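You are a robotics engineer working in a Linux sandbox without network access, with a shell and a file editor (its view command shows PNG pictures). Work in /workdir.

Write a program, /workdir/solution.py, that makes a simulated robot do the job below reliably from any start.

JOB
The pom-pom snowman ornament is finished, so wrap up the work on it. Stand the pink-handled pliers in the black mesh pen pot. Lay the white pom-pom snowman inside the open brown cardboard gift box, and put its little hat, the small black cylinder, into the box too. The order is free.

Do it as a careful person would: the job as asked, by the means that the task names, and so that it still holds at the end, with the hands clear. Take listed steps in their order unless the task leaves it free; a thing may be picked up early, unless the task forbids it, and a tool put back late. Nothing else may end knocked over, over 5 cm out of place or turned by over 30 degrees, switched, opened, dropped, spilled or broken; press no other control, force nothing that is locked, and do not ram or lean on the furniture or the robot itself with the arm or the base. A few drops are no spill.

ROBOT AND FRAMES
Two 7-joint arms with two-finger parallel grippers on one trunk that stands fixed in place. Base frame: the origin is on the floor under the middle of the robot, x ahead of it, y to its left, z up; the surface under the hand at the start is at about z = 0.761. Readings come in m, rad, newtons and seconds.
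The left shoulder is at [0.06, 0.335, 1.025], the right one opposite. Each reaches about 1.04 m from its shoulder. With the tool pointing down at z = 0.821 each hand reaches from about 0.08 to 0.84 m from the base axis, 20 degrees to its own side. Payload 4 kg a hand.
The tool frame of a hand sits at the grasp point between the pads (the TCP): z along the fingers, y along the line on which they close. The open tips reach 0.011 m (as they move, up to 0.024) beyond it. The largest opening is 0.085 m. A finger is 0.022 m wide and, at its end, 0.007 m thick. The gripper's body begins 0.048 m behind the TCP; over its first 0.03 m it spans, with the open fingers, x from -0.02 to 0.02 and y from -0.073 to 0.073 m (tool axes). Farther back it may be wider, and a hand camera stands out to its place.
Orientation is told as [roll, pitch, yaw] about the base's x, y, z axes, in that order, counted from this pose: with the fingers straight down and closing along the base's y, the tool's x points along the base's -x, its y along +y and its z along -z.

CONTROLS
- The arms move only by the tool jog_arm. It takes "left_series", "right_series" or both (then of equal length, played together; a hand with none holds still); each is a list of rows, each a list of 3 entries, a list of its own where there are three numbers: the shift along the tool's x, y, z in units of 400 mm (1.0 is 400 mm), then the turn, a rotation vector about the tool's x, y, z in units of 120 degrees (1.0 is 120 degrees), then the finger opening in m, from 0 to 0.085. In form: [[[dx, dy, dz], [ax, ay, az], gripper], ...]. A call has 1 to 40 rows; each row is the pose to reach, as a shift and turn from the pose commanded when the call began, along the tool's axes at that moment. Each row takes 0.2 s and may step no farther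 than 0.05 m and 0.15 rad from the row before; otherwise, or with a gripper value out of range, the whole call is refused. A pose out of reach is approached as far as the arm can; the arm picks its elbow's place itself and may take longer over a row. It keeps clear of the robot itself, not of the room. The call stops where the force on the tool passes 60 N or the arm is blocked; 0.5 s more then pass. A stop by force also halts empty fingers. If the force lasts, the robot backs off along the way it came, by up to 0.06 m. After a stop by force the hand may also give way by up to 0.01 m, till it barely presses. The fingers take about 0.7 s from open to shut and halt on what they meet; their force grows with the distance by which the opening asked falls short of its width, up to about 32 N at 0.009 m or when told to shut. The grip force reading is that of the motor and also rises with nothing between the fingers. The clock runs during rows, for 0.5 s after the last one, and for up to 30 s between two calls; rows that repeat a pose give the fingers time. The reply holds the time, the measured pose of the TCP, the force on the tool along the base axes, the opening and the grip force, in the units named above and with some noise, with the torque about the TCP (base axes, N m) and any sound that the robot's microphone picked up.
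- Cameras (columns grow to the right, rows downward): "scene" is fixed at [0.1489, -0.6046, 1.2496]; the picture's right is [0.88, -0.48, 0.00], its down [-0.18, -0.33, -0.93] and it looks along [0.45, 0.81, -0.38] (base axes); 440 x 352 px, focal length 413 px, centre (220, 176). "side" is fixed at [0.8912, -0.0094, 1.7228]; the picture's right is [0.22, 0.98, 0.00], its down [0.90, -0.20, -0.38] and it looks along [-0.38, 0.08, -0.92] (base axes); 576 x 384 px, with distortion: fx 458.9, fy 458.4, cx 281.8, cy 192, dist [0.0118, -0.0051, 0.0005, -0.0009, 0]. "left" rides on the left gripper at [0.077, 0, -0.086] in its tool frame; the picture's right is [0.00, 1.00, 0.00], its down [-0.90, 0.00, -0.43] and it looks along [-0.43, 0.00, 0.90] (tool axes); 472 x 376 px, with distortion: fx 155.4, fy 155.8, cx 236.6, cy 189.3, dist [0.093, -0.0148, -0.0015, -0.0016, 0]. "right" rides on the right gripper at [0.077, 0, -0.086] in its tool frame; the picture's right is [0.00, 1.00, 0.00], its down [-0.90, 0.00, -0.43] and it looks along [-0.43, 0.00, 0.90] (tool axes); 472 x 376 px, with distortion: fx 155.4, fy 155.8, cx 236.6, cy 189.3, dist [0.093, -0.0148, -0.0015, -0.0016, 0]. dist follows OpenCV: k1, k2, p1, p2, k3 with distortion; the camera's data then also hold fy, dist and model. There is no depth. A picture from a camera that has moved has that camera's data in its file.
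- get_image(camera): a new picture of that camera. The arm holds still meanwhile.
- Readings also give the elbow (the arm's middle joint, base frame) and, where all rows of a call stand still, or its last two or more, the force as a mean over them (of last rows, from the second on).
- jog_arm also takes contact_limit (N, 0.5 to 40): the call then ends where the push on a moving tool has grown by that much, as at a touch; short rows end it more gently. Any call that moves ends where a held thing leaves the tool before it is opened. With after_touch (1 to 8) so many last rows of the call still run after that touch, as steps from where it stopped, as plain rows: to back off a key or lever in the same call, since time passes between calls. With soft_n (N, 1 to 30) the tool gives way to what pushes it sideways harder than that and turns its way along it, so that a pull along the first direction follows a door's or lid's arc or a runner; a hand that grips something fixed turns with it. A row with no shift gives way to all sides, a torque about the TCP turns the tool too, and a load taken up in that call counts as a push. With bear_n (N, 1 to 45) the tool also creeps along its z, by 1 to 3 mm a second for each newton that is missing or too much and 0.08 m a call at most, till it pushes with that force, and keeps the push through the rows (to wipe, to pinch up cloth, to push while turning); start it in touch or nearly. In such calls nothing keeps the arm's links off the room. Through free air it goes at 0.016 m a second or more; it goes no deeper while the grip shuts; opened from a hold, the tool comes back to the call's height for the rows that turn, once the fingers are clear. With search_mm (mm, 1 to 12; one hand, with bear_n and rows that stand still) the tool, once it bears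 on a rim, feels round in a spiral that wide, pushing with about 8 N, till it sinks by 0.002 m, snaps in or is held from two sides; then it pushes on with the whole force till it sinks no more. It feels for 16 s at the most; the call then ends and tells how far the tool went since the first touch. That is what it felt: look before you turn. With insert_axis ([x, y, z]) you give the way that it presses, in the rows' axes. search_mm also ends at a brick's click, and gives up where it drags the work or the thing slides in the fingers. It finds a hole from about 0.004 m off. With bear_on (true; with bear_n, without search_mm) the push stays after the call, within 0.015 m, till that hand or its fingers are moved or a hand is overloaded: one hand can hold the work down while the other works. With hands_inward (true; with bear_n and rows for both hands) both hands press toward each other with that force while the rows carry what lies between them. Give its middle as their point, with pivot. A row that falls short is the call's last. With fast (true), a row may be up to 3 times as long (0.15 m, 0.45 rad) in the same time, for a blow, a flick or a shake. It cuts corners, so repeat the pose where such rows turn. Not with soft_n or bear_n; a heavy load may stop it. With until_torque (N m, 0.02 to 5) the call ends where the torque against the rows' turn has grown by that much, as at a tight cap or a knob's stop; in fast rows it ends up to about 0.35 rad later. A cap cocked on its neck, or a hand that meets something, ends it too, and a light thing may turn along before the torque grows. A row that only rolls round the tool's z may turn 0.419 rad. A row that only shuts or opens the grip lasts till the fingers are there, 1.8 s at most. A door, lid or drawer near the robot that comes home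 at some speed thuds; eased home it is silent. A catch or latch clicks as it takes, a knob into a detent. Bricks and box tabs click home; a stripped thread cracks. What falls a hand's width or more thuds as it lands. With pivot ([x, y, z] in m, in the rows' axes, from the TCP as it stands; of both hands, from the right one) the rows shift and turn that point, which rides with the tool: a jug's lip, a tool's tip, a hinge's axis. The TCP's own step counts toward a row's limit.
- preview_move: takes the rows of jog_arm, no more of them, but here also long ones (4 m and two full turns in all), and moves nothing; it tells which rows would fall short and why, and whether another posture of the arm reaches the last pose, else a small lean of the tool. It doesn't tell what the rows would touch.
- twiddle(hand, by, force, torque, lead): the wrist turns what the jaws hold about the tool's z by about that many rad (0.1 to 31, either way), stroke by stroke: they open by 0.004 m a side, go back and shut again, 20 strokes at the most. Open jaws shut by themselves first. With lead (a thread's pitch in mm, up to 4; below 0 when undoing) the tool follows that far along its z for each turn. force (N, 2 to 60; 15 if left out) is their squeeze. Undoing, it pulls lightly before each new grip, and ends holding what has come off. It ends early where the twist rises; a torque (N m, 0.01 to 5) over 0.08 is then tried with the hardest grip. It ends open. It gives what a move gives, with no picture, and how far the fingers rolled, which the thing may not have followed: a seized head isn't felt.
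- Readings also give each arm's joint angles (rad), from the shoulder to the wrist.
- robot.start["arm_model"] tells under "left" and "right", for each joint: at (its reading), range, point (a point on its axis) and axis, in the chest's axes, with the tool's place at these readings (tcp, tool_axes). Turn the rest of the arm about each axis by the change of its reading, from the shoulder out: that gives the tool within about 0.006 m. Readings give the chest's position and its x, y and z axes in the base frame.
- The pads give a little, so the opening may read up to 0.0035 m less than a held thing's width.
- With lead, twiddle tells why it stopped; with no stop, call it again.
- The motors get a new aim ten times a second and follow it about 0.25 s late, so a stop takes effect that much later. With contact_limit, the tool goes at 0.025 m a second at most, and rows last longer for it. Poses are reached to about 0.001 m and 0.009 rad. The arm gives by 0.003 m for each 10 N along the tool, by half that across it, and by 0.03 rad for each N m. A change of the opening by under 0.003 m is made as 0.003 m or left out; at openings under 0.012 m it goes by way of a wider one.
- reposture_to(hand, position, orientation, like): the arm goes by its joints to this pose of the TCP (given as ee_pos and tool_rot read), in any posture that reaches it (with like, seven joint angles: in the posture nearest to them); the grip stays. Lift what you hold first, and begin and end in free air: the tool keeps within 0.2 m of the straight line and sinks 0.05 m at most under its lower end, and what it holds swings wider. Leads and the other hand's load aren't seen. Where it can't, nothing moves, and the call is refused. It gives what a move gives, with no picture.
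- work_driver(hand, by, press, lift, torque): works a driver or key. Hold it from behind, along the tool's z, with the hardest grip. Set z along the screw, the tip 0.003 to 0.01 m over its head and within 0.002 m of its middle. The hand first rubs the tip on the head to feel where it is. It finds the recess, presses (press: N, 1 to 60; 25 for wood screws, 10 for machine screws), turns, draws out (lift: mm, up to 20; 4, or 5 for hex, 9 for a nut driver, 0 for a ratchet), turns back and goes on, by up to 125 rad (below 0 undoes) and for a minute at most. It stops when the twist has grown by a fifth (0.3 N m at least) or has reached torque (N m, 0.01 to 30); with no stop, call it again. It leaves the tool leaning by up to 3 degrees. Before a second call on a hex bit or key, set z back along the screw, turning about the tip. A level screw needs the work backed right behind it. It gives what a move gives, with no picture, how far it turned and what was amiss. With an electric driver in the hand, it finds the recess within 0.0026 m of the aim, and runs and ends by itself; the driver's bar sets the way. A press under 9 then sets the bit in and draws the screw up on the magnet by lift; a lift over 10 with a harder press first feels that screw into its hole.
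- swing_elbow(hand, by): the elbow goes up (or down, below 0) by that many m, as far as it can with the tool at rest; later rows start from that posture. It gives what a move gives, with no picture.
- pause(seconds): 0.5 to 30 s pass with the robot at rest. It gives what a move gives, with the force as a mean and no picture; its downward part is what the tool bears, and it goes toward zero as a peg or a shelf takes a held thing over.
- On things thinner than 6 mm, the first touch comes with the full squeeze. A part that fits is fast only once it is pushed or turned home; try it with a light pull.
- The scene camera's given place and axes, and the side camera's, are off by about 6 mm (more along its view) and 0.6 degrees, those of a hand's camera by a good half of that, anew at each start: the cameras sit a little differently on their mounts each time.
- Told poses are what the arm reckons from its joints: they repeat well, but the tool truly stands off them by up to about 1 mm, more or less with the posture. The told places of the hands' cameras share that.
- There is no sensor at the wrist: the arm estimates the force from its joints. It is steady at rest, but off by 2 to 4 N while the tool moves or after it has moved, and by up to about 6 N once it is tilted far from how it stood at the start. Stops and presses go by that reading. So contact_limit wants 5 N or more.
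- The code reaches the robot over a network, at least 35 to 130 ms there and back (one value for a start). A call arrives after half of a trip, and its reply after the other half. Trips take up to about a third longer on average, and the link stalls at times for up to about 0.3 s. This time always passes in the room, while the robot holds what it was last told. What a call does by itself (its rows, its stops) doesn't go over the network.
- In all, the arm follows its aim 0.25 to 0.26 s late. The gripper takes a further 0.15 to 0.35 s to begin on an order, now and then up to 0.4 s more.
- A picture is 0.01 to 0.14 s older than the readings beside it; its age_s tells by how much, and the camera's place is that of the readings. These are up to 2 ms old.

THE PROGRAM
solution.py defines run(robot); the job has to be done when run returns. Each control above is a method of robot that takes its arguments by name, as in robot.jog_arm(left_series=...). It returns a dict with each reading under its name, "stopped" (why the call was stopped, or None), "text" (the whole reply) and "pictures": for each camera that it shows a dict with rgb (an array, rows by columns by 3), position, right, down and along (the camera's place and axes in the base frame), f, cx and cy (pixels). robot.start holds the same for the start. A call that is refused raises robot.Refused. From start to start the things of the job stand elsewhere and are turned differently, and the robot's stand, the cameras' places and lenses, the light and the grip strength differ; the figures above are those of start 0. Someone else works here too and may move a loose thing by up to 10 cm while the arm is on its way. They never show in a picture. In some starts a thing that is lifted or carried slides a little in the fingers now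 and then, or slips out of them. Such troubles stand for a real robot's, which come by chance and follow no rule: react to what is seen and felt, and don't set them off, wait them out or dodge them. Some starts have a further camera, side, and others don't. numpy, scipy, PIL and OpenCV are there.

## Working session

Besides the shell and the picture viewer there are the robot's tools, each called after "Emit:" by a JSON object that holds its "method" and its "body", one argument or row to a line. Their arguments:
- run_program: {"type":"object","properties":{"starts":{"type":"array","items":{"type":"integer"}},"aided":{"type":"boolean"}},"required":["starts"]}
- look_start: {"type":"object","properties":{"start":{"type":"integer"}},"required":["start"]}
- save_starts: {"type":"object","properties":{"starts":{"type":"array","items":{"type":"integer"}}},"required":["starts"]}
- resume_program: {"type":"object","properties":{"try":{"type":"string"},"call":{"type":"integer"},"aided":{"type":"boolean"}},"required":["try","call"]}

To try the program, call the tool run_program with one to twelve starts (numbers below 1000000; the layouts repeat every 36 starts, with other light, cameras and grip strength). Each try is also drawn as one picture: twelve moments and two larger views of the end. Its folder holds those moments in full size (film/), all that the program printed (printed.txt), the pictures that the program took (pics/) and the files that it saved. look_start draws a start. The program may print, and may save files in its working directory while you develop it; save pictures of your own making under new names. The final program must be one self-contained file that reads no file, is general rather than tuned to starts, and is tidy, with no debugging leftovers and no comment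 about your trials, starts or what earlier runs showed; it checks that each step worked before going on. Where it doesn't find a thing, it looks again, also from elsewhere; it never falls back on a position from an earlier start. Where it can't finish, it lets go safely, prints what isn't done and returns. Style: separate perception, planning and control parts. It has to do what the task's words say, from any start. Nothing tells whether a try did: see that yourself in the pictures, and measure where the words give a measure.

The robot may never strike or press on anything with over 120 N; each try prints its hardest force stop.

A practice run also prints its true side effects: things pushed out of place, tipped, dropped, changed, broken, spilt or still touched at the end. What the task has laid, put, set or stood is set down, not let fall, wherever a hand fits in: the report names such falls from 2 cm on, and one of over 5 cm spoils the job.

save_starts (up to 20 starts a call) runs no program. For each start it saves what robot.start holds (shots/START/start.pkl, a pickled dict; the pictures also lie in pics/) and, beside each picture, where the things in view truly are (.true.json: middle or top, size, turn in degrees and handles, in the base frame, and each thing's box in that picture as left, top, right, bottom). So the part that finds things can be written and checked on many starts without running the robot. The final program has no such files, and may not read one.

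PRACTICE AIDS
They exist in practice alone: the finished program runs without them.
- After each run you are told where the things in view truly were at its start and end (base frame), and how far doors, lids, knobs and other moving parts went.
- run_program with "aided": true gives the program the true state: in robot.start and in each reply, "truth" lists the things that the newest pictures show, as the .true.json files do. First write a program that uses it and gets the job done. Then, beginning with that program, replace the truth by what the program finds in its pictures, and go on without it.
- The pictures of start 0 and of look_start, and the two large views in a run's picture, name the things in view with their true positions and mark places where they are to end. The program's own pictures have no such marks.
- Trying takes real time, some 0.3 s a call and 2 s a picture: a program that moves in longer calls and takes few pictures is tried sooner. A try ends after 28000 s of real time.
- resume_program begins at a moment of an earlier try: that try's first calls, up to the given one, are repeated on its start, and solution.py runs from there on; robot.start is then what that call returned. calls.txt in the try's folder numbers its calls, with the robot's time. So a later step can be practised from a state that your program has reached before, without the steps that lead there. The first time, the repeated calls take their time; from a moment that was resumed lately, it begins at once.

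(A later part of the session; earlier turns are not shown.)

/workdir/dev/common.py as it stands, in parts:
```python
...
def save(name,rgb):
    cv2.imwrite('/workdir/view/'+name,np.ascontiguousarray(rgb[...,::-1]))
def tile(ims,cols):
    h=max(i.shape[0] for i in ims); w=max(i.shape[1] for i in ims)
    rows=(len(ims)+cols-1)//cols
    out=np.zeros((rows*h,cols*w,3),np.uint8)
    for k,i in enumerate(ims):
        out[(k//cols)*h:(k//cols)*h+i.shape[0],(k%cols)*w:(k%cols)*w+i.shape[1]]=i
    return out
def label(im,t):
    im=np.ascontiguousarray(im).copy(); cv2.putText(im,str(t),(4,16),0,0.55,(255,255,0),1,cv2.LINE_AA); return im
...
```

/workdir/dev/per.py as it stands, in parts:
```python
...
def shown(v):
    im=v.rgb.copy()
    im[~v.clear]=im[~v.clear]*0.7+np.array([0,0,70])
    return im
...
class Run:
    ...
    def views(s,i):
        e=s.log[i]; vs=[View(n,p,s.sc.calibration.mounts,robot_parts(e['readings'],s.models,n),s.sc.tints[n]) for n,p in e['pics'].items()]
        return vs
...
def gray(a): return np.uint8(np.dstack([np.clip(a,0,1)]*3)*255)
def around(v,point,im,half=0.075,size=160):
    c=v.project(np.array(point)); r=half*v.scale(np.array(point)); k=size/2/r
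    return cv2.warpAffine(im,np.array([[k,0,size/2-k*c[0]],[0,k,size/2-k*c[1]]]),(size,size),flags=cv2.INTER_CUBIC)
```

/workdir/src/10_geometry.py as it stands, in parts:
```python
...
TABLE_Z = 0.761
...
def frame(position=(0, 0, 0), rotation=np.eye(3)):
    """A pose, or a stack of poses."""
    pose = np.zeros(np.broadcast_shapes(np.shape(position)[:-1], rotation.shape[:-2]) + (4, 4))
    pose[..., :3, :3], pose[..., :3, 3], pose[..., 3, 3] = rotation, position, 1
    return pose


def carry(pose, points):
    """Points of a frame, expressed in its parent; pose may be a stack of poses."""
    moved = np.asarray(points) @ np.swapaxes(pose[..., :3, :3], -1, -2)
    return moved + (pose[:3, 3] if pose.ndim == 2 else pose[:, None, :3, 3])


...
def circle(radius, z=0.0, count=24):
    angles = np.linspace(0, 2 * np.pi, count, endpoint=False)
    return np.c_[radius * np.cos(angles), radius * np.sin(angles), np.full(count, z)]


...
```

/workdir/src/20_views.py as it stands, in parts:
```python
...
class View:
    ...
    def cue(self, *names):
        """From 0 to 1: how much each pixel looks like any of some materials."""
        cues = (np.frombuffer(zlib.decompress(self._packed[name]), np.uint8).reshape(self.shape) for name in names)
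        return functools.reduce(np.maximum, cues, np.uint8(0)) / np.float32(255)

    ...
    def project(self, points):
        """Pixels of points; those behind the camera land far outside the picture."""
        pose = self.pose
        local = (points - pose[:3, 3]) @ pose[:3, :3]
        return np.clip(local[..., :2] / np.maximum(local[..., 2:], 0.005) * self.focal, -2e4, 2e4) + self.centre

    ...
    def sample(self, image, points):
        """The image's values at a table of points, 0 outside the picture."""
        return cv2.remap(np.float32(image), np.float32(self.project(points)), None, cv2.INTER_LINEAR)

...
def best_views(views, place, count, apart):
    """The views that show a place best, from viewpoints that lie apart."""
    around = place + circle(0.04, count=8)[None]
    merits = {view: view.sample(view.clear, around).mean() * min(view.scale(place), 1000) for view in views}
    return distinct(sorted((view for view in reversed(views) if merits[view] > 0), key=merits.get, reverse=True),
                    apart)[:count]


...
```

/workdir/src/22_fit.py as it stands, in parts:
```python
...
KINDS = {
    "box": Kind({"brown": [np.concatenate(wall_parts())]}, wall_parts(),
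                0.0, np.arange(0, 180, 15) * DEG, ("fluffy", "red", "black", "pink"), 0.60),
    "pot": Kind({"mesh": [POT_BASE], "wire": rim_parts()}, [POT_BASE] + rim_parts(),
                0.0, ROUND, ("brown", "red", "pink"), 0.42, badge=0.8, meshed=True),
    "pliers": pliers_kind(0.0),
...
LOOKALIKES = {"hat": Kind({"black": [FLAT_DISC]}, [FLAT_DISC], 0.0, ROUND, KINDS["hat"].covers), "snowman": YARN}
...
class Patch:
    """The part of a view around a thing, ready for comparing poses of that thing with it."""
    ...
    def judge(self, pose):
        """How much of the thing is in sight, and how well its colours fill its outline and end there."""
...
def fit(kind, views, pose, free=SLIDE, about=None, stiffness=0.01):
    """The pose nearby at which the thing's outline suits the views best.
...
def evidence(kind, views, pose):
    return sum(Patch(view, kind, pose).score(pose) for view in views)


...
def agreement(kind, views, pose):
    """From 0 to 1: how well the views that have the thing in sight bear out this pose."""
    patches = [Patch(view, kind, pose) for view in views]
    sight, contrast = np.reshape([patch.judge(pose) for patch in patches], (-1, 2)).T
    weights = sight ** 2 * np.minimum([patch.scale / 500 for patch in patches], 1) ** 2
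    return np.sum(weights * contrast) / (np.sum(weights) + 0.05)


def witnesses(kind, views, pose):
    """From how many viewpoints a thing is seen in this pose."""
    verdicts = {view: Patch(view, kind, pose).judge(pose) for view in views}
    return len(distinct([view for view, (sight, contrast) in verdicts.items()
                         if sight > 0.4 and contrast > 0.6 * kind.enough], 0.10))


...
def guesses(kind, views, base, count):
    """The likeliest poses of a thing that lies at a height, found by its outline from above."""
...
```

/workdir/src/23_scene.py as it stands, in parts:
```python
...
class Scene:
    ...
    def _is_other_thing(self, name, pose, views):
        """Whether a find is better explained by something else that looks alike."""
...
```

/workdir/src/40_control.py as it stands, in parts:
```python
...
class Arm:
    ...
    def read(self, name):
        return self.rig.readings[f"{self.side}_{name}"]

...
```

```bash
cd /workdir && ls runs/029_start193 runs/029_start193/* | head -60; cat runs/029_start193/printed.txt | head -40; sed -n 40,75p runs/029_start193/calls.log 2>/dev/null | cut -c1-220
```

```text
runs/029_start193/calls.log
runs/029_start193/calls.txt
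runs/029_start193/fault.log
runs/029_start193/film.png
runs/029_start193/log.pkl
runs/029_start193/printed.txt
runs/029_start193/solution.py

runs/029_start193:
calls.log
calls.txt
fault.log
film
film.png
log.pkl
pics
printed.txt
solution.py

runs/029_start193/film:
00_0s.png
01_20s.png
02_58s.png
03_77s.png
04_97s.png
05_114s.png
06_135s.png
07_161s.png
08_192s.png
09_218s.png
10_269s.png
11_285s.png

runs/029_start193/pics:
000_left.json
000_left.png
000_right.json
000_right.png
000_scene.json
000_scene.png
000_side.json
000_side.png
006_left.json
006_left.png
009_left.json
009_left.png
010_scene.json
010_scene.png
011_side.json
011_side.png
014_left.json
014_left.png
016_left.json
016_left.png
019_left.json
019_left.png
022_left.json
022_left.png
027_left.json
027_left.png
Setback with the hat: the left hand did not get through (stopped in row 6 (left hand): the held thing left the tool; the commanded pose is now the measured one).
Setback with the hat: the hand met something on its way down to the hat.
Setback with the hat: the hand met something on its way down to the hat.
Setback with the hat: the fingers did not close on the hat.
Setback with the hat: the left hand did not get through (out of reach).
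Setback with the hat: what looked like it from afar is something else.
Setback with the hat: the fingers did not close on the hat.
Setback with the hat: the fingers did not close on the hat.
Setback with the hat: the fingers did not close on the hat.
Setback with the pliers: the left hand did not get through (stopped in row 5 (left hand): the held thing left the tool; the commanded pose is now the measured one).
Not done: the hat into the box.
Done: the snowman into the box.
Done: the pliers into the pot.
t 284 looks 66 cpu 105 mem 326
71 recover/rise l 6  [487, 843, 903] [0, 8, -105] q [-0.6, 0.9, 0.5, 1.0, -0.4, 1.2, -0.2] F [-1, -1, 0] w 0.0484 0.1  
   look 11 ['left', 'scene', 'side'] 
      plan hat ('left', 48, 'tilt', 8) 2.3s
77 pick l 5  [489, 844, 944] [0, 8, -75] q [-0.6, 0.9, 0.6, 0.8, -0.4, 1.4, -0.8] F [-1, -1, 0] w 0.0484 0.0  
   look 12 ['left'] 
      plan hat ('left', 48, 'tilt', 8) 2.4s
81 pick l 3  [487, 850, 905] [0, -8, -75] q [-0.8, 1.2, 0.5, 0.4, -0.6, 1.7, -0.8] F [-1, -2, 2] w 0.0484 0.1  
   look 13 ['left'] 
83 pick l 3  [487, 850, 854] [0, -8, -75] q [-0.8, 1.2, 0.5, 0.5, -0.6, 1.6, -0.8] F [-1, 1, 1] w 0.0484 0.0  
   look 14 ['left'] 
84 pick l 1  [488, 850, 849] [0, -8, -75] q [-0.8, 1.2, 0.5, 0.5, -0.6, 1.6, -0.8] F [-2, -1, 1] w 0.0484 0.0  
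87 pick l 3 G [487, 851, 799] [0, -8, -75] q [-0.8, 1.2, 0.5, 0.6, -0.6, 1.5, -0.7] F [-1, -1, 2] w 0.0484 0.0 stopped in row 3 (left hand): the force on the tool changed by as much as was asked; the commanded pose now l
89 recover/rise l 6  [486, 851, 903] [0, -8, -75] q [-0.9, 1.2, 0.5, 0.4, -0.5, 1.7, -0.8] F [-1, -2, 0] w 0.0484 0.2  
   look 15 ['left', 'scene', 'side'] 
      plan hat ('left', 48, 'tilt', 0) 1.7s
94 pick l 3  [488, 848, 943] [0, 0, -90] q [-0.8, 1.0, 0.5, 0.6, -0.4, 1.6, -0.5] F [-1, -1, 0] w 0.0484 0.2  
   look 16 ['left'] 
      plan hat ('left', 48, 'tilt', 0) 1.7s
97 pick l 2  [488, 847, 903] [0, 0, -90] q [-0.7, 1.0, 0.5, 0.7, -0.4, 1.5, -0.5] F [-1, 0, 1] w 0.0484 0.2  
   look 17 ['left'] 
98 pick l 3  [488, 847, 854] [0, 0, -90] q [-0.7, 1.1, 0.5, 0.8, -0.4, 1.4, -0.5] F [0, -1, 2] w 0.0484 0.1  
   look 18 ['left'] 
99 pick l 1  [487, 849, 849] [0, 0, -90] q [-0.7, 1.1, 0.5, 0.8, -0.4, 1.4, -0.5] F [-1, -1, 1] w 0.0484 0.0  
102 pick l 3 G [487, 847, 798] [0, 0, -90] q [-0.7, 1.1, 0.5, 0.8, -0.4, 1.3, -0.5] F [-2, -1, 2] w 0.0484 0.1 stopped in row 3 (left hand): the force on the tool changed by as much as was asked; the commanded pose now l
   look 19 ['left'] 
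104 pick l 1  [488, 848, 804] [0, 0, -90] q [-0.7, 1.1, 0.5, 0.8, -0.4, 1.3, -0.5] F [-1, -2, 7] w 0.0123 0.2  
106 pick l 1  [488, 848, 804] [0, 0, -90] q [-0.7, 1.1, 0.5, 0.8, -0.4, 1.3, -0.5] F [0, -1, 0] w 0.0484 0.0  
107 recover/rise l 5  [487, 848, 896] [0, 0, -90] q [-0.7, 1.0, 0.5, 0.7, -0.4, 1.5, -0.5] F [-1, -1, 0] w 0.0484 0.0  
108 recover/rise l 1  [487, 848, 903] [0, 0, -90] q [-0.7, 1.0, 0.5, 0.7, -0.4, 1.5, -0.5] F [0, -1, -1] w 0.0484 0.0  
   look 20 ['left', 'scene', 'side'] 
      search hat 3 views ([487, 847, 772], 'tilt', 0, 'agree 0.60', '') true [519, 466, 773]
      plan hat ('left', 48, 'tilt', 8) 2.7s
114 pick l 3  [487, 844, 943] [0, 8, -75] q [-0.6, 0.9, 0.6, 0.8, -0.4, 1.4, -0.8] F [-1, 0, 0] w 0.0484 0.0  
   look 21 ['left'] 
   look 22 ['left', 'scene', 'side'] 
      search hat 7 views NOT FOUND true [519, 466, 773]
```

```bash
cd /workdir && grep -n "" runs/029_start193/calls.log | sed -n 22,40p | cut -c1-200; cat > /tmp/a.py <<'E'
exec(open('/workdir/dev/per.py').read())
r=Run('029_start193')
for i,e in enumerate(r.log[:14]): print(i,list(e['pics']),{k:np.round(v[:3,3]*1e3) for k,v in e['poses'].items() if k=='hat'})
vs=r.views(9)
ims=[label(cv2.resize(shown(v),(576,440)),v.name) for v in vs]
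save('a.png',tile(ims,2))
E
python /tmp/a.py
```

```text
22:44 pick l 1  [467, 457, 848] [0, -16, -180] q [-0.1, 0.7, 0.2, 1.6, -0.1, 1.1, 0.4] F [-1, -1, 1] w 0.0484 0.0  
23:47 pick l 3 G [468, 457, 793] [0, -16, -180] q [-0.1, 0.8, 0.2, 1.6, -0.1, 1.0, 0.4] F [1, -1, 2] w 0.0484 0.1  
24:   look 6 ['left'] 
25:49 pick l 1  [468, 457, 793] [0, -16, -180] q [-0.1, 0.8, 0.2, 1.6, -0.1, 1.0, 0.4] F [1, -1, 2] w 0.0249 25.5  
26:51 pick/rise l 6  [468, 457, 910] [0, -16, -180] q [-0.1, 0.6, 0.2, 1.5, -0.1, 1.3, 0.3] F [1, -1, -2] w 0.0123 0.0 stopped in row 6 (left hand): the held thing left the tool; the commanded pose is
27:52 recover l 1  [468, 457, 910] [0, -16, -180] q [-0.1, 0.6, 0.2, 1.5, -0.1, 1.3, 0.3] F [0, 0, -1] w 0.0067 0.1  
28:   look 7 ['left', 'scene', 'side'] 
29:      search hat 3 views ([490, 846, 772], 'tilt', 0, 'agree 0.57', '') true [519, 466, 773]
30:      plan hat ('left', 48, 'tilt', 0) 0.5s
31:58 pick l 18  [491, 846, 942] [0, 0, -60] q [-0.7, 1.0, 0.6, 0.6, -0.5, 1.6, -1.1] F [-2, -2, 0] w 0.0484 0.0  
32:   look 8 ['left'] 
33:      plan hat ('left', 48, 'tilt', 8) 2.8s
34:64 pick l 7  [488, 843, 904] [0, 8, -105] q [-0.6, 0.9, 0.5, 1.0, -0.4, 1.2, -0.2] F [-1, -2, 0] w 0.0484 0.1  
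35:   look 9 ['left'] 
36:65 pick l 3  [488, 843, 854] [0, 8, -105] q [-0.6, 1.0, 0.5, 1.0, -0.4, 1.1, -0.2] F [-1, -1, 2] w 0.0484 0.0  
37:   look 10 ['left'] 
38:66 pick l 1  [486, 843, 849] [0, 8, -105] q [-0.6, 1.0, 0.5, 1.0, -0.4, 1.1, -0.2] F [0, -1, 2] w 0.0484 0.0  
39:70 pick l 3 G [488, 844, 799] [0, 8, -105] q [-0.6, 1.0, 0.5, 1.1, -0.4, 1.0, -0.2] F [-1, 0, 3] w 0.0484 0.5 stopped in row 3 (left hand): the force on the tool changed by as much as was asked; th
40:71 recover/rise l 6  [487, 843, 903] [0, 8, -105] q [-0.6, 0.9, 0.5, 1.0, -0.4, 1.2, -0.2] F [-1, -1, 0] w 0.0484 0.1  
0 ['scene', 'right', 'left', 'side'] {}
1 ['left'] {}
2 ['left', 'scene', 'side'] {}
3 ['left'] {'hat': array([463., 458., 772.])}
4 ['left'] {'hat': array([462., 457., 772.])}
5 ['left'] {'hat': array([462., 457., 772.])}
6 ['left'] {'hat': array([462., 457., 772.])}
7 ['left', 'scene', 'side'] {}
8 ['left'] {'hat': array([490., 846., 772.])}
9 ['left'] {'hat': array([489., 845., 772.])}
10 ['left'] {'hat': array([488., 846., 772.])}
11 ['left', 'scene', 'side'] {'hat': array([488., 846., 772.])}
12 ['left'] {'hat': array([488., 847., 772.])}
13 ['left'] {'hat': array([488., 847., 772.])}
```

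```bash
cd /workdir && cat > /tmp/a.py <<'E'
exec(open('/workdir/dev/per.py').read())
r=Run('029_start193')
vs=r.views(7)+r.views(9)
ims=[]
for v in vs:
    im=shown(v).copy()
    for p,c in (([.519,.466,.773],(0,255,0)),([.49,.846,.772],(255,0,0))):
        u=v.project(np.array(p)); cv2.circle(im,tuple(np.int32(u)),14,c,1)
    ims.append(label(cv2.resize(im,(576,440)),v.name))
save('a.png',tile(ims,2))
E
python /tmp/a.py
```

```text
(no output)
```

View /workdir/view/a.png

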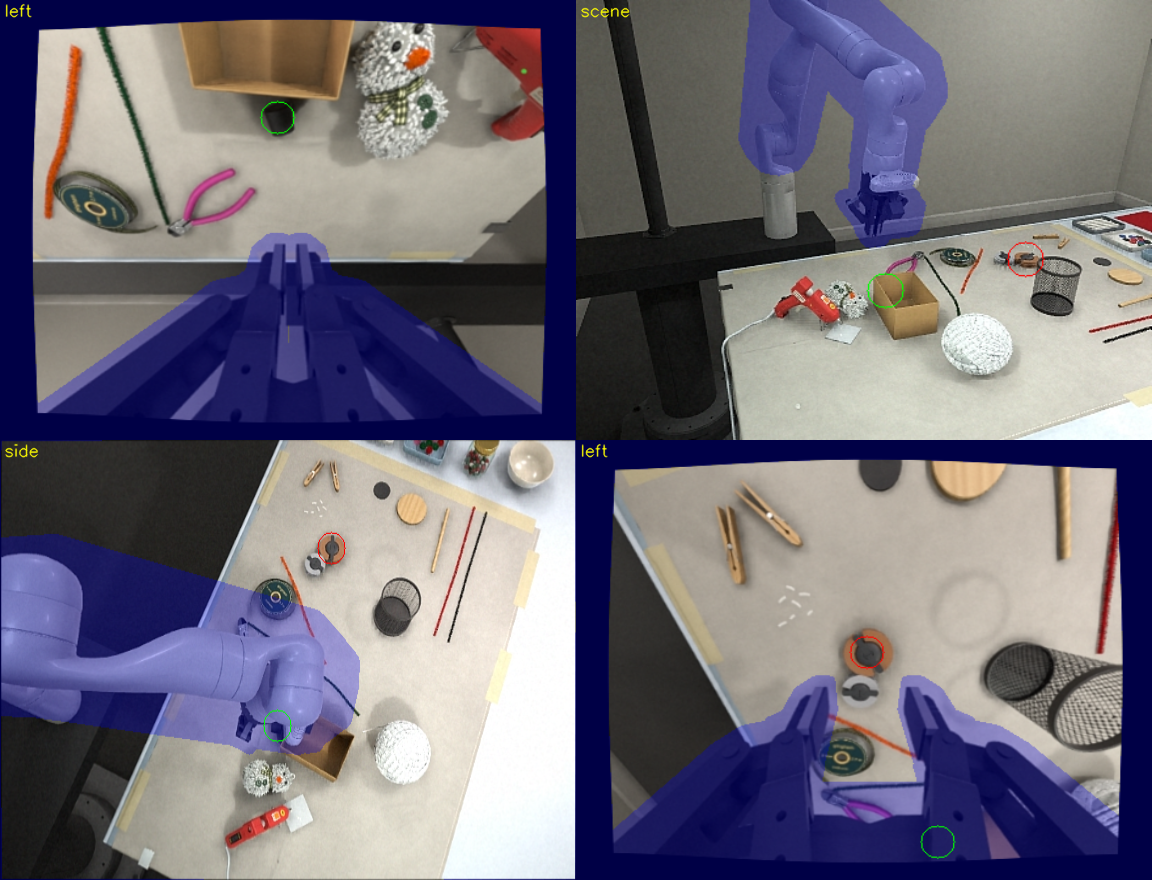

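```bash
cd /workdir && cat > /tmp/a.py <<'E'
exec(open('/workdir/dev/per.py').read())
r=Run('029_start193')
ims=[]
k=KINDS['hat']
for i,P in ((7,[.519,.466,.773]),(22,[.519,.466,.773]),(23,[.519,.466,.773]),(24,[.519,.466,.773]),(9,[.488,.846,.772]),(3,[.463,.458,.772])):
  for v in r.views(i):
    if v.name!='left': continue
    P=np.array(P)
    p=fit(k,[v],frame(P))
    print(i,v.name,p[:3,3]*1e3,np.array(Patch(v,k,p).judge(p))*100,agreement(k,[v],p), 'light',v.sample(np.float32(v.light),P[None,None])*100)
    ims+=[label(around(v,P,shown(v),0.06,200),str(i)),around(v,P,gray(v.cue('black')),0.06,200),around(v,P,gray(-np.float32(v.light)/3),0.06,200)]
save('a.png',tile(ims,6))
E
python /tmp/a.py; sed -n 75,110p runs/029_start193/calls.log | cut -c1-150
```

```text
7 left [523.1 464.6 773. ] [99.1 69. ] 0.6561294605830559 light [[-153.7]]
22 left [519. 466. 773.] [0. 0.] 0.0 light [[-145.4]]
23 left [529.9 471.5 773. ] [99.2 58.6] 0.5433818470031839 light [[-144.6]]
24 left [521.8 470.5 773. ] [100.   65.9] 0.627274187499594 light [[-142.]]
9 left [487.5 845.6 772. ] [99.1 60.4] 0.5749906186068252 light [[-90.9]]
3 left [461.3 456.3 772. ] [100.  86.] 0.8186392974854073 light [[-116.4]]
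      search hat 7 views NOT FOUND true [519, 466, 773]
119 locate l 9  [436, 787, 1000] [0, 0, -130] q [-0.7, 0.7, 0.4, 1.0, -0.2, 1.5, 0.1] F [-1, 0, 0] w 0.0484 0.0  
   look 23 ['left', 'scene', 'side'] 
      search hat 10 views ([467, 798, 772], 'tilt', 0, 'agree 0.51', '') true [519, 466, 773]
      plan hat ('left', 48, 'tilt', 0) 0.7s
123 pick l 3  [466, 799, 943] [0, 0, -150] q [-0.7, 0.8, 0.3, 0.9, -0.2, 1.4, 0.4] F [-1, -1, 1] w 0.0484 0.1  
   look 24 ['left'] 
      plan hat ('left', 48, 'tilt', 0) 0.7s
125 pick l 2  [467, 797, 902] [0, 0, -150] q [-0.7, 0.9, 0.3, 1.0, -0.2, 1.3, 0.4] F [-1, 0, 0] w 0.0484 0.1  
   look 25 ['left'] 
126 pick l 3  [467, 798, 855] [0, 0, -150] q [-0.7, 0.9, 0.3, 1.1, -0.2, 1.2, 0.5] F [0, -2, 0] w 0.0484 0.0  
   look 26 ['left'] 
127 pick l 1  [465, 796, 849] [0, 0, -150] q [-0.7, 0.9, 0.3, 1.1, -0.2, 1.2, 0.5] F [0, -1, 1] w 0.0484 0.1  
130 pick l 3 G [466, 797, 794] [0, 0, -150] q [-0.7, 1.0, 0.3, 1.1, -0.3, 1.1, 0.5] F [-1, 0, 2] w 0.0484 0.0  
   look 27 ['left'] 
131 pick l 1  [466, 797, 795] [0, 0, -150] q [-0.7, 1.0, 0.3, 1.1, -0.3, 1.1, 0.5] F [-1, 0, 2] w 0.0468 25.6  
133 pick l 1  [466, 797, 795] [0, 0, -150] q [-0.7, 1.0, 0.3, 1.1, -0.3, 1.1, 0.5] F [-1, 0, 1] w 0.0487 0.1  
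135 recover/rise l 6  [467, 797, 902] [0, 0, -150] q [-0.7, 0.9, 0.3, 1.0, -0.2, 1.3, 0.5] F [-1, -1, -1] w 0.0487 0.0  
   look 28 ['left', 'scene', 'side'] 
      search hat 3 views ([468, 798, 772], 'tilt', 0, 'agree 0.59', '') true [519, 466, 773]
      plan hat ('left', 48, 'tilt', 0) 1.8s
139 pick l 2  [468, 798, 942] [0, 0, -150] q [-0.7, 0.8, 0.3, 0.9, -0.2, 1.4, 0.4] F [0, -1, 0] w 0.0487 0.1  
   look 29 ['left'] 
      plan hat ('left', 48, 'tilt', 0) 1.7s
142 pick l 2  [469, 798, 902] [0, -1, -150] q [-0.7, 0.9, 0.3, 1.0, -0.2, 1.3, 0.4] F [-1, 0, 1] w 0.0487 0.1  
   look 30 ['left'] 
144 pick l 3  [467, 798, 854] [0, 0, -150] q [-0.7, 0.9, 0.3, 1.1, -0.2, 1.2, 0.5] F [0, 0, 1] w 0.0487 0.0  
   look 31 ['left'] 
144 pick l 1  [467, 798, 849] [0, 0, -150] q [-0.7, 0.9, 0.3, 1.1, -0.2, 1.2, 0.5] F [-1, -1, 2] w 0.0487 0.0  
147 pick l 3 G [467, 797, 795] [0, 0, -150] q [-0.7, 1.0, 0.3, 1.1, -0.3, 1.1, 0.5] F [-2, -1, 2] w 0.0487 0.0  
   look 32 ['left'] 
149 pick l 1  [467, 797, 794] [0, 0, -150] q [-0.7, 1.0, 0.3, 1.1, -0.3, 1.1, 0.5] F [-2, -1, 2] w 0.0468 25.6  
150 pick l 1  [467, 797, 794] [0, 0, -150] q [-0.7, 1.0, 0.3, 1.1, -0.3, 1.1, 0.5] F [-1, -1, 2] w 0.0487 0.0  
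152 recover/rise l 6  [467, 796, 903] [0, 0, -150] q [-0.7, 0.9, 0.3, 1.0, -0.2, 1.3, 0.5] F [-2, -1, -1] w 0.0487 0.1  
   look 33 ['left', 'scene', 'side'] 
      search hat 3 views ([467, 797, 772], 'tilt', 0, 'agree 0.59', '') true [519, 466, 773]
```

View /workdir/view/a.png

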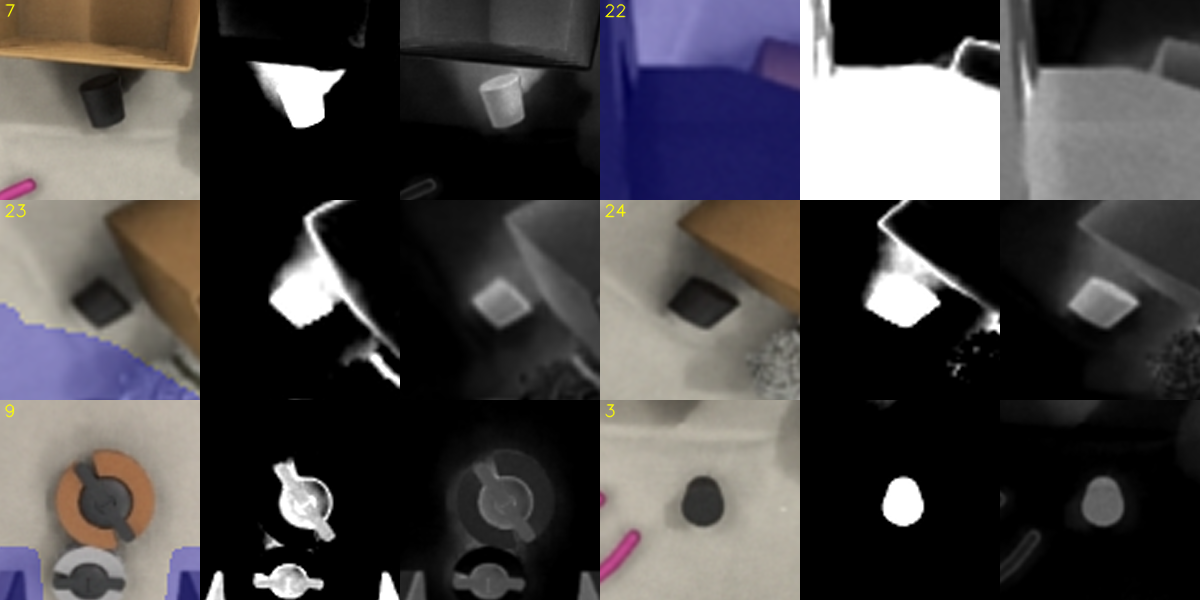

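```bash
cd /workdir && cat > /tmp/a.py <<'E'
exec(open('/workdir/dev/per.py').read())
r=Run('029_start193',7)
sc=r.sc; sc.poses=dict(r.log[7]['poses'])
views=r.views(7); k=KINDS['hat']
for g in guesses(k,views,TABLE_Z,5):
    near=best_views(views,carry(g,k.middle),10,0.04)
    p=fit(k,near,g)
    o=LOOKALIKES['hat']; rival=fit(o,near,frame([*p[:2,3],TABLE_Z]))
    print(g[:3,3]*1e3,p[:3,3]*1e3,[v.name for v in near],'%.2f'%agreement(k,near,p),witnesses(k,near,p),sc._is_other_thing('hat',p,near),evidence(k,near,p),evidence(o,near,rival),[np.array(Patch(v,k,p).judge(p))*100 for v in near])
E
python /tmp/a.py; cat src/30_planning.py
```

```text
[522. 466. 772.] [523.  464.7 772. ] ['left', 'scene'] 0.65 1 True 581.4058 717.8064 [array([99.2, 68.4]), array([ 0. , -2.2])]
[465. 802. 772.] [468.  801.1 772. ] ['side', 'scene'] 0.53 2 False 2.0390167 -40.691715 [array([99.9, 54.4]), array([99.8, 55.6])]
[279. 544. 772.] [264.5 582.4 772. ] ['left', 'scene'] 0.34 2 True 173.32265 173.46362 [array([95.9, 32.7]), array([45.3, 69.6])]
[486. 850. 772.] [489.6 845.9 772. ] ['side', 'scene'] 0.57 2 False 60.399704 41.185974 [array([97.3, 62.5]), array([62.4, 48.1])]
[423. 658. 772.] [408.5 667.  772. ] ['left', 'scene'] 0.24 0 True -74.58485 -24.34531 [array([100. ,  25.3]), array([99.8, 23.9])]
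# ======================================================================================
# Planning
# ======================================================================================

class Terrain:
    """How much room there is around points over a part of the table."""

    STEP = 0.003
    AMPLE = 0.015

    def __init__(self, scene, centre, without=(), reach=0.20):
        self.grid = Grid.around(centre, reach, reach / 100)
        heights, self.clutter, self.bare = scene.heights(self.grid, without)
        layers = [np.uint8(heights > z) for z in np.arange(TABLE_Z, SAFE_Z + 0.02, self.STEP)]
        inside, outside = ([cv2.distanceTransform(layer ^ flip, cv2.DIST_L2, 5) for layer in layers] for flip in (0, 1))
        self.rooms = np.minimum(np.subtract(outside, inside) * self.grid.cell - self.grid.cell / 2, self.AMPLE)

    def room(self, points):
        """For each set of points, their least level distance from anything that stands about as high."""
        layers = np.clip((points[..., 2] - TABLE_Z) // self.STEP - 1, 0, len(self.rooms) - 1).astype(int)
        return self.rooms[(layers, *self.grid.index(points))].min(axis=-1)

    def crowding(self, poses, points):
        """For each pose of some points, a cost that grows as their room shrinks."""
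        room = in_batches(self.room, poses, points)
        return np.where(room > -0.002, ((self.AMPLE - room) / 0.005) ** 2, np.inf)

    def litter(self, points):
        """For each set of points, the share that lies over thin clutter."""
        return self.clutter[self.grid.index(points)].mean(axis=-1)

    def is_bare(self, points):
        """For each set of points, whether all lie over the bare table."""
        return self.bare[self.grid.index(points)].all(axis=-1)


@dataclass(frozen=True)
class Grip:
    """One way of holding a thing: the openings, and how far the fingertips pass the point held."""
    ready: float
    shut: float
    held: float
    release: float
    depth: float
    widths: tuple       # the readings that go with a sound hold


HAT_GRIP = Grip(ready=0.048, shut=0.012, held=0.023, release=0.032, depth=0.002, widths=(0.017, 0.034))
BODY_GRIP = Grip(ready=0.066, shut=0.022, held=0.022, release=0.058, depth=0.008, widths=(0.015, 0.050))
HEAD_GRIP = Grip(ready=0.056, shut=0.016, held=0.016, release=0.048, depth=0.007, widths=(0.010, 0.042))
HANDLES_GRIP = Grip(ready=0.070, shut=0.036, held=0.053, release=0.072, depth=0.012, widths=(0.042, 0.060))
TIGHT_HANDLES_GRIP = replace(HANDLES_GRIP, ready=0.063)
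JOINT_GRIP = Grip(ready=0.040, shut=0.006, held=0.020, release=0.040, depth=0.010, widths=(0.013, 0.030))


@dataclass
class Grasp:
    side: str
    grip: Grip
    in_hand: np.ndarray     # the thing's pose in the tool frame

    def tool(self, pose):
        """The tool pose that goes with a pose of the thing."""
        return pose @ np.linalg.inv(self.in_hand)


def fingertips(opening):
    half = opening / 2
    return cuboid((-0.011, 0.011), (-half - 0.007, -half, half, half + 0.007), (tip_reach(opening),))


def off_the_table(tools, grip):
    """Tool poses, raised so far that the fingertips at most brush the table as they shut."""
    tips = np.r_[fingertips(grip.ready), fingertips(grip.held)]
    return raised(tools, np.maximum(TABLE_Z - 0.0015 - lowest(tools, tips), 0))


def pinch(points, rotations, grip):
    """Tool poses that have points between the pads."""
    return off_the_table(frame(points, rotations) @ frame((grip.depth - tip_reach(grip.held)) * UP), grip)


def hat_grasps(kind, pose):
    yaw, pitch, roll = combinations(np.arange(0, 360, 15), np.arange(-48, 49, 8), (-8, 0, 8)).T * DEG
    yield (HAT_GRIP, pinch(pose[:3, 3], hand_down(yaw, pitch, roll), HAT_GRIP),
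           (pitch / (25 * DEG)) ** 2 + (roll / (6 * DEG)) ** 2)


def snowman_grasps(kind, pose):
    for grip, centre, widest, cost in zip((BODY_GRIP, HEAD_GRIP), carry(pose, BALL_CENTRES), (40, 30), (0, 5)):
        way, skew, pitch, roll = combinations((0, 180), np.arange(-widest, widest + 1, 10),
                                              np.arange(-48, 49, 8), (-20, -10, 0, 10, 20)).T * DEG
        yield (grip, pinch(centre, hand_down(heading(pose[:3, 0]) + way + skew, pitch, roll), grip),
               cost + (skew / (35 * DEG)) ** 2 + (skew / (35 * DEG)) ** 8
               + (pitch / (25 * DEG)) ** 2 + (roll / (15 * DEG)) ** 2)


def pliers_grasps(kind, pose):
    """Across both handles, best with the camera away from the jaws; or across the joint, which shuts them."""
    bank = np.arcsin(pose[2, 1]) * np.sign(pose[2, 2])
    axes = yaw_pitch_roll(heading(pose[:3, 0]), 0, bank * (abs(bank) > 12 * DEG))
    for grip, best, offsets, cost in ((HANDLES_GRIP, 0.113, np.arange(-0.018, 0.023, 0.005), 0),
                                      (TIGHT_HANDLES_GRIP, 0.113, np.arange(-0.018, 0.023, 0.005), 2),
                                      (JOINT_GRIP, 0.036, (-0.005, 0.0), 0)):
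        grip = replace(grip, ready=grip.ready + kind.spread * (best + PLIERS_PIVOT[0] + 0.011))
        if grip.ready > FULL_OPENING:
            continue
        offset, way, skew, slope = combinations(offsets, (1, -1), np.array([-8, 0, 8]) * DEG,
                                                np.arange(-35, 36, 7) * DEG).T
        rotations = axes @ hand_down(np.arccos(-way) + skew, -way * slope)
        yield (grip, pinch(carry(pose, np.outer(best + offset, [-1, 0, 0])), rotations, grip),
               cost + (offset / 0.012) ** 2 + (skew / (6 * DEG)) ** 2 + 4 * (way < 0)
               + (slope / (20 * DEG)) ** 2 + (slope / (30 * DEG)) ** 6)


GRASPS = {"hat": hat_grasps, "snowman": snowman_grasps, "pliers": pliers_grasps}


def strain(model, tools, rise=0.075):
    """A cost for poses near the arm's limits; the hand has to come straight down onto them over some height."""
    stretch = np.maximum(model.stretch(tools), model.stretch(raised(tools, rise)))
    twist, flex, roll = np.abs([model.wrist_angles(raised(tools, height)) for height in (0.0, 0.16)]).max(axis=0)
    crossing = -np.sign(model.shoulder[1]) * tools[..., 1, 3]
    wrist_height = model.wrist(tools)[..., 2] + model.shoulder[2] - TABLE_Z
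    cost = (ramp(stretch, 0.69, 0.73) + 3 * ramp(stretch, 0.38, 0.27) + ramp(roll, 2.3, 3.0)
            + 4 * ramp(twist, 0.9, 1.5) + 4 * ramp(crossing, 0.0, 0.5) + 4 * ramp(wrist_height, 0.15, 0.10))
    possible = (stretch < model.STRETCH) & (stretch > 0.27) & (roll < 2.88) & (flex < 1.95) & (wrist_height > 0.10)
    return np.where(possible, cost, np.inf)


def pick_costs(terrain, tools, grip):
    """How near the hand comes to other things on the way in and while it shuts."""
    swept = np.concatenate([hand_points(opening, 0.007) for opening in np.linspace(grip.ready, grip.held, 3)])
    span = np.linspace(grip.held / 2, grip.ready / 2 + 0.007, 8)
    floor = cuboid(np.linspace(-0.012, 0.012, 9), np.r_[-span, span], (tip_reach(grip.held),))
    low_tips = lowest(tools, fingertips(grip.held)) < TABLE_Z + 0.008
    return terrain.crowding(tools, swept) + 40 * low_tips * terrain.litter(carry(tools, floor))


def cheapest_reachable(model, tools, costs):
    """The cost and pose of the best of some poses for which the arm has a posture."""
    for k in np.argsort(costs)[:12]:
        if np.isfinite(costs[k]) and model.solve(tools[k]) is not None:
            return costs[k], tools[k]
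    return np.inf, None


class BoxSetDowns:
    """Ways to set the hat or the snowman down on the floor of the box."""

    INNER = BOX_SIZE[:2] / 2 - BOX_WALL
    MARGIN = 0.005
    FALL = 0.013        # the most that a thing may sink when it is let go

    def __init__(self, scene, name):
        self.name, self.box, kind = name, scene.poses["box"], KINDS[name]
        self.terrain = Terrain(scene, self.box[:3, 3], without=(name, "box"))
        self.neighbour = next((carry(np.linalg.inv(self.box) @ scene.poses[other], KINDS[other].points)
                               for other in ("hat", "snowman") if other != name and scene.is_stowed(other)), None)
        rolls = (-14, -7, 0, 7, 14) if name == "hat" else (-30, -20, -10, 0, 10, 20, 30)
        yaw, pitch, roll, gap = (combinations(np.arange(0, 360, 10), (-14, -7, 0, 7, 14), rolls, (0, 4, 8, 11))
                                 * [DEG, DEG, DEG, 0.001]).T
        poses = frame(rotation=yaw_pitch_roll(yaw, pitch, roll))
        poses = raised(poses, BOX_FLOOR + 0.001 + gap - lowest(poses, kind.points))
        fall = carry(poses, kind.points.mean(axis=0, keepdims=True))[:, 0, 2] - BOX_FLOOR - kind.rest
        costs = (fall / 0.008) ** 2 + (pitch / (20 * DEG)) ** 2 + (roll / (max(rolls) * DEG)) ** 2
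        self.poses, self.costs = poses[fall < self.FALL], costs[fall < self.FALL]

    def _bounds(self, points):
        """Between which places a set of points can be shifted in the box without touching a wall."""
        deep = (points[..., 2] < BOX_SIZE[2] + 0.002)[..., None]
        return np.stack([-self.INNER - np.where(deep, points[..., :2], np.inf).min(axis=1),
                         self.INNER - np.where(deep, points[..., :2], -np.inf).max(axis=1)], axis=1)

    def _place_costs(self, poses):
        """The hat goes toward a corner, so that the snowman finds room beside it."""
        if self.name == "hat":
            centres, radii = poses[:, None, :3, 3], HAT_RADIUS
            costs = (self.INNER - HAT_RADIUS - np.abs(centres[:, 0, :2])) @ [1 / 0.02, 1 / 0.003]
        else:
            centres, radii, costs = carry(poses, BALL_CENTRES), BALL_RADII, 0
        if self.neighbour is None:
            return costs + np.zeros(len(poses))
        outline = cv2.convexHull(np.float32(self.neighbour[:, :2]))[::2, 0]
        gaps = np.linalg.norm(centres[:, :, None, :2] - outline, axis=-1).min(axis=-1) - radii
        return costs + np.maximum(0.002 - gaps, 0).sum(axis=-1) / 0.003

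    def best(self, model, grasp):
        near = model.stretch(self.box @ grasp.tool(self.poses)) < model.STRETCH + 0.02
        poses, costs = self.poses[near], self.costs[near]
        hand = hand_points(grasp.grip.release, 0.012)
        outline = np.r_[carry(np.linalg.inv(grasp.in_hand), hand), KINDS[self.name].points[::2]]
        low, high = in_batches(self._bounds, np.float32(poses), np.float32(outline)).swapaxes(0, 1)
        slack = np.minimum((high - low) / 2, self.MARGIN)
        costs += (((self.MARGIN - slack) / 0.002) ** 2).sum(axis=1)
        keep = [k for k in np.argsort(costs)[:600] if slack[k].min() > -0.001]
        if not keep:
            return np.inf, None
        shares = combinations((0.5, 0, 1), (0.5, 0, 1))[:, None]
        spots = (low + slack)[keep] * (1 - shares) + (high - slack)[keep] * shares
        poses = shifted(poses[keep], np.dstack([spots, np.zeros(spots.shape[:2])])).reshape(-1, 4, 4)
        tools = self.box @ grasp.tool(poses)
        costs = (costs[keep] + 0.2 * np.abs(shares - 0.5).sum(axis=-1)).ravel()
        costs += self._place_costs(poses) + strain(model, tools)
        keep = np.argsort(costs)[:150]
        return cheapest_reachable(model, tools[keep], costs[keep] + self.terrain.crowding(tools[keep], hand))


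def face_to_hand(poses, grasp):
    """Poses of the pliers, turned over if they were lying on their other face when they were taken."""
    return poses @ frame(rotation=turn([np.pi * (grasp.in_hand[2, 2] > 0), 0, 0]))


def drawn_back(tools):
    """Tool poses with the fingers drawn out from around the standing pliers, and no lower than before."""
    return shifted(tools, np.maximum(-0.10 * tools[..., :3, 2], [-np.inf, -np.inf, 0]))


class PotSetDowns:
    """Ways to stand the pliers in the pot: jaws on its floor, handles leaning a little away from the hand."""

    def __init__(self, scene, name):
        pot = scene.poses["pot"][:3, 3]
        self.terrain = Terrain(scene, pot, without=(name,), reach=0.45)
        toward, slant, drop = combinations(np.arange(0, 360, 10) * DEG, np.array([0, 6, 11, 16]) * DEG,
                                           (0.0, 0.005, 0.010)).T
        foot = np.minimum(0.018 - (POT_HEIGHT - POT_FLOOR) * np.tan(slant), 0)
        self.poses = frame(pot + foot[:, None] * level(toward) + np.outer(POT_FLOOR + 0.001 + drop, UP),
                           yaw_pitch_roll(toward + np.pi, np.pi / 2 - slant, 0))
        self.costs = ((slant - 6 * DEG) / (5 * DEG)) ** 2 + (drop / 0.006) ** 2

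    def best(self, model, grasp):
        if np.linalg.norm(grasp.in_hand[:3, 3]) < POT_HEIGHT - 0.02:
            return np.inf, None
        tools = grasp.tool(face_to_hand(self.poses, grasp))
        sideways = wrap(heading(tools[:, :3, 2]) - heading(tools[:, :3, 3] - model.shoulder))
        costs = self.costs + (sideways / (45 * DEG)) ** 2 + strain(model, tools, rise=0.12)
        hand = hand_points(grasp.grip.release, 0.007)
        costs += np.maximum(self.terrain.crowding(tools, hand), self.terrain.crowding(drawn_back(tools), hand))
        return cheapest_reachable(model, tools, costs)


class TableSetDowns:
    """Ways to lay a thing down on a free part of the table, from where it is easy to take on to its container."""

    def __init__(self, scene, name):
        kind, container = KINDS[name], scene.poses[CONTAINERS[name]][:3, 3]
        self.name, here = name, carry(scene.poses[name], kind.middle)
        self.terrain = Terrain(scene, here, without=(name,), reach=0.36)
        steps = np.arange(-0.24, 0.25, 0.03)
        x, y, yaw = combinations(steps, steps, np.arange(0, 360, 30) * DEG).T
        places = np.c_[here[0] + x, here[1] + y, np.full(len(x), TABLE_Z + kind.rest + 0.002)]
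        poses = frame(places, yaw_pitch_roll(yaw, 0, 0)) @ frame(-kind.middle * [1, 1, 0])
        model = min(scene.models.values(), key=lambda model: np.linalg.norm(model.shoulder - container))
        grip, tools, costs = next(GRASPS[name](kind, poses[0]))
        onward = poses @ np.linalg.inv(poses[0]) @ tools[np.argmin(costs)]
        costs = (np.hypot(x, y) / 0.1 + 3 * strain(model, onward) + self.terrain.crowding(poses, kind.points[::8])
                 + self.terrain.crowding(onward, 1.15 * hand_points(grip.ready, 0.012)))
        below = carry(poses, kind.points[::8])
        usable = np.isfinite(costs) & self.terrain.is_bare(below) & (self.terrain.litter(below) == 0)
        self.poses, self.costs = poses[usable], costs[usable]

    def best(self, model, grasp):
        tools = off_the_table(grasp.tool(face_to_hand(self.poses, grasp)), grasp.grip)
        hand = hand_points(grasp.grip.ready, 0.012)
        return cheapest_reachable(model, tools, self.costs + strain(model, tools) + self.terrain.crowding(tools, hand))


SET_DOWNS = {"box": BoxSetDowns, "pot": PotSetDowns}


def plan_grasp(scene, name, sides, set_downs):
    """The grasp that is best for picking a thing up and setting it down again, or None."""
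    pose = scene.poses[name]
    terrain = Terrain(scene, carry(pose, KINDS[name].middle), without=(name,))
    if scene.kinds[name].spread and terrain.room(carry(pose, KINDS[name].points)) < -0.006:
        return None     # shutting the pliers would clamp what stands between their handles
    options = []
    for grip, tools, costs in GRASPS[name](scene.kinds[name], pose):
        costs = costs + pick_costs(terrain, tools, grip)
        for side in sides:
            totals = costs + strain(scene.models[side], tools)
            options += [(totals[k], side, grip, tools[k]) for k in np.flatnonzero(np.isfinite(totals))]
    best, best_cost, easiest, tried = None, np.inf, np.inf, set()
    for cost, side, grip, tool in sorted(options, key=lambda option: option[0]):
        grasp = Grasp(side, grip, np.linalg.inv(tool) @ pose)
        alike = (side, grip, *grasp.in_hand[:3, 2:].round(3).ravel() + 0.0)
        if best and (cost + easiest > best_cost + 1.5 or len(tried) > 30):
            break
        if alike in tried or scene.models[side].solve(tool) is None:
            continue
        tried.add(alike)
        set_down_cost = set_downs.best(scene.models[side], grasp)[0]
        easiest = min(easiest, set_down_cost)
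        if cost + set_down_cost < best_cost:
            best, best_cost = grasp, cost + set_down_cost
    return best


def plan_drag(scene):
    """Side, tool pose and shift for drawing the pliers along the table, jaws first, by pressing on their joint."""
    pose, points = scene.poses["pliers"], scene.kinds["pliers"].points[::4]
    joint = carry(pose, PLIERS_PIVOT) + KINDS["pliers"].rest * UP
    if joint[2] > TABLE_Z + 0.035:
        return None
    terrain = Terrain(scene, joint, without=("pliers",), reach=0.30)
    yaw, pitch = combinations(np.arange(0, 360, 30), np.arange(-30, 31, 15)).T * DEG
    tools, hand = frame(joint, hand_down(yaw, pitch)) @ frame(-tip_reach(0.0) * UP), hand_points(0.0, 0.012)
    options = []
    for side, veer in itertools.product(SIDES, np.arange(-60, 61, 20) * DEG):
        model, shift = scene.models[side], 0.09 * level(heading(pose[:3, 0]) + veer)
        costs = (pitch / (25 * DEG)) ** 2 + (veer / (30 * DEG)) ** 2
        costs += 40 * terrain.litter(joint + np.linspace(0, 1.3, 40)[:, None] * shift)
        costs += terrain.crowding(shifted(pose, shift[None]), points)
        for poses in (tools, shifted(tools, shift / 2), shifted(tools, shift)):
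            costs += strain(model, poses) + terrain.crowding(poses, hand)
        options.append((*cheapest_reachable(model, tools, costs), side, shift))
    _, tool, side, shift = min(options, key=lambda option: option[0])
    return None if tool is None else (side, tool, shift)


def over(model, tool, outline, height=SAFE_Z):
    """The pose straight over a tool pose at which hand and load are above a height."""
    return model.within_reach(raised(tool, max(height - lowest(tool, outline), 0)))


def lookout(model, tool, outline):
    """A pose on the way to a set-down from which the hand's camera sees the container past the load."""
    ahead = heading(tool[:3, 2])
    excess = np.arccos(np.clip(-tool[2, 2], -1, 1)) - 40 * DEG
    if excess > 10 * DEG:
        tipped = over(model, frame(tool[:3, 3] - 0.12 * level(ahead), lean(-excess, ahead) @ tool[:3, :3]),
                      outline, SAFE_Z + 0.01)
        if model.solve(tipped) is not None:
            return tipped
    return over(model, tool, outline, SAFE_Z + 0.02)


def park_pose(model, work):
    """Where an idle hand is out of the other's way and out of the cameras' sight."""
    side = np.sign(model.shoulder[1])
    place = np.array([0.38, side * np.clip(side * work[1] + 0.45, 0.2, 0.48), 1.34])
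    return frame(place, hand_down(heading(place - model.shoulder), 35 * DEG))


def survey_poses(model, centre):
    """Two viewpoints from which a hand's camera sees the table around a place."""
    side, ahead = np.sign(model.shoulder[1]), heading(centre - model.shoulder)
    foot = model.shoulder * [1, 1, 0]
    return [frame(foot + 0.52 * level(ahead + side * 15 * DEG) + 1.05 * UP,
                  lean(15 * DEG, ahead - side * 45 * DEG) @ hand_down(ahead - side * 90 * DEG)),
            frame(foot + 0.66 * level(ahead) + 1.02 * UP, hand_down(ahead, 35 * DEG))]


def close_viewpoints(model, centre):
    """Viewpoints around a place, for what the survey leaves hidden."""
    ahead = heading(centre - model.shoulder)
    for forward, across, facing in ((-0.08, 0, 0), (0, 0.16, -90), (0, -0.16, 90), (-0.26, 0, 0), (0.10, 0, 0)):
        place = (centre + forward * level(ahead) + across * level(ahead + np.pi / 2)) * [1, 1, 0] + 1.0 * UP
        poses = [frame(place, lean(tilt * DEG, ahead) @ hand_down(ahead + facing * DEG)) for tilt in range(0, 50, 10)]
        yield next((pose for pose in poses if model.stretch(pose) < model.STRETCH), model.within_reach(poses[-1]))
```

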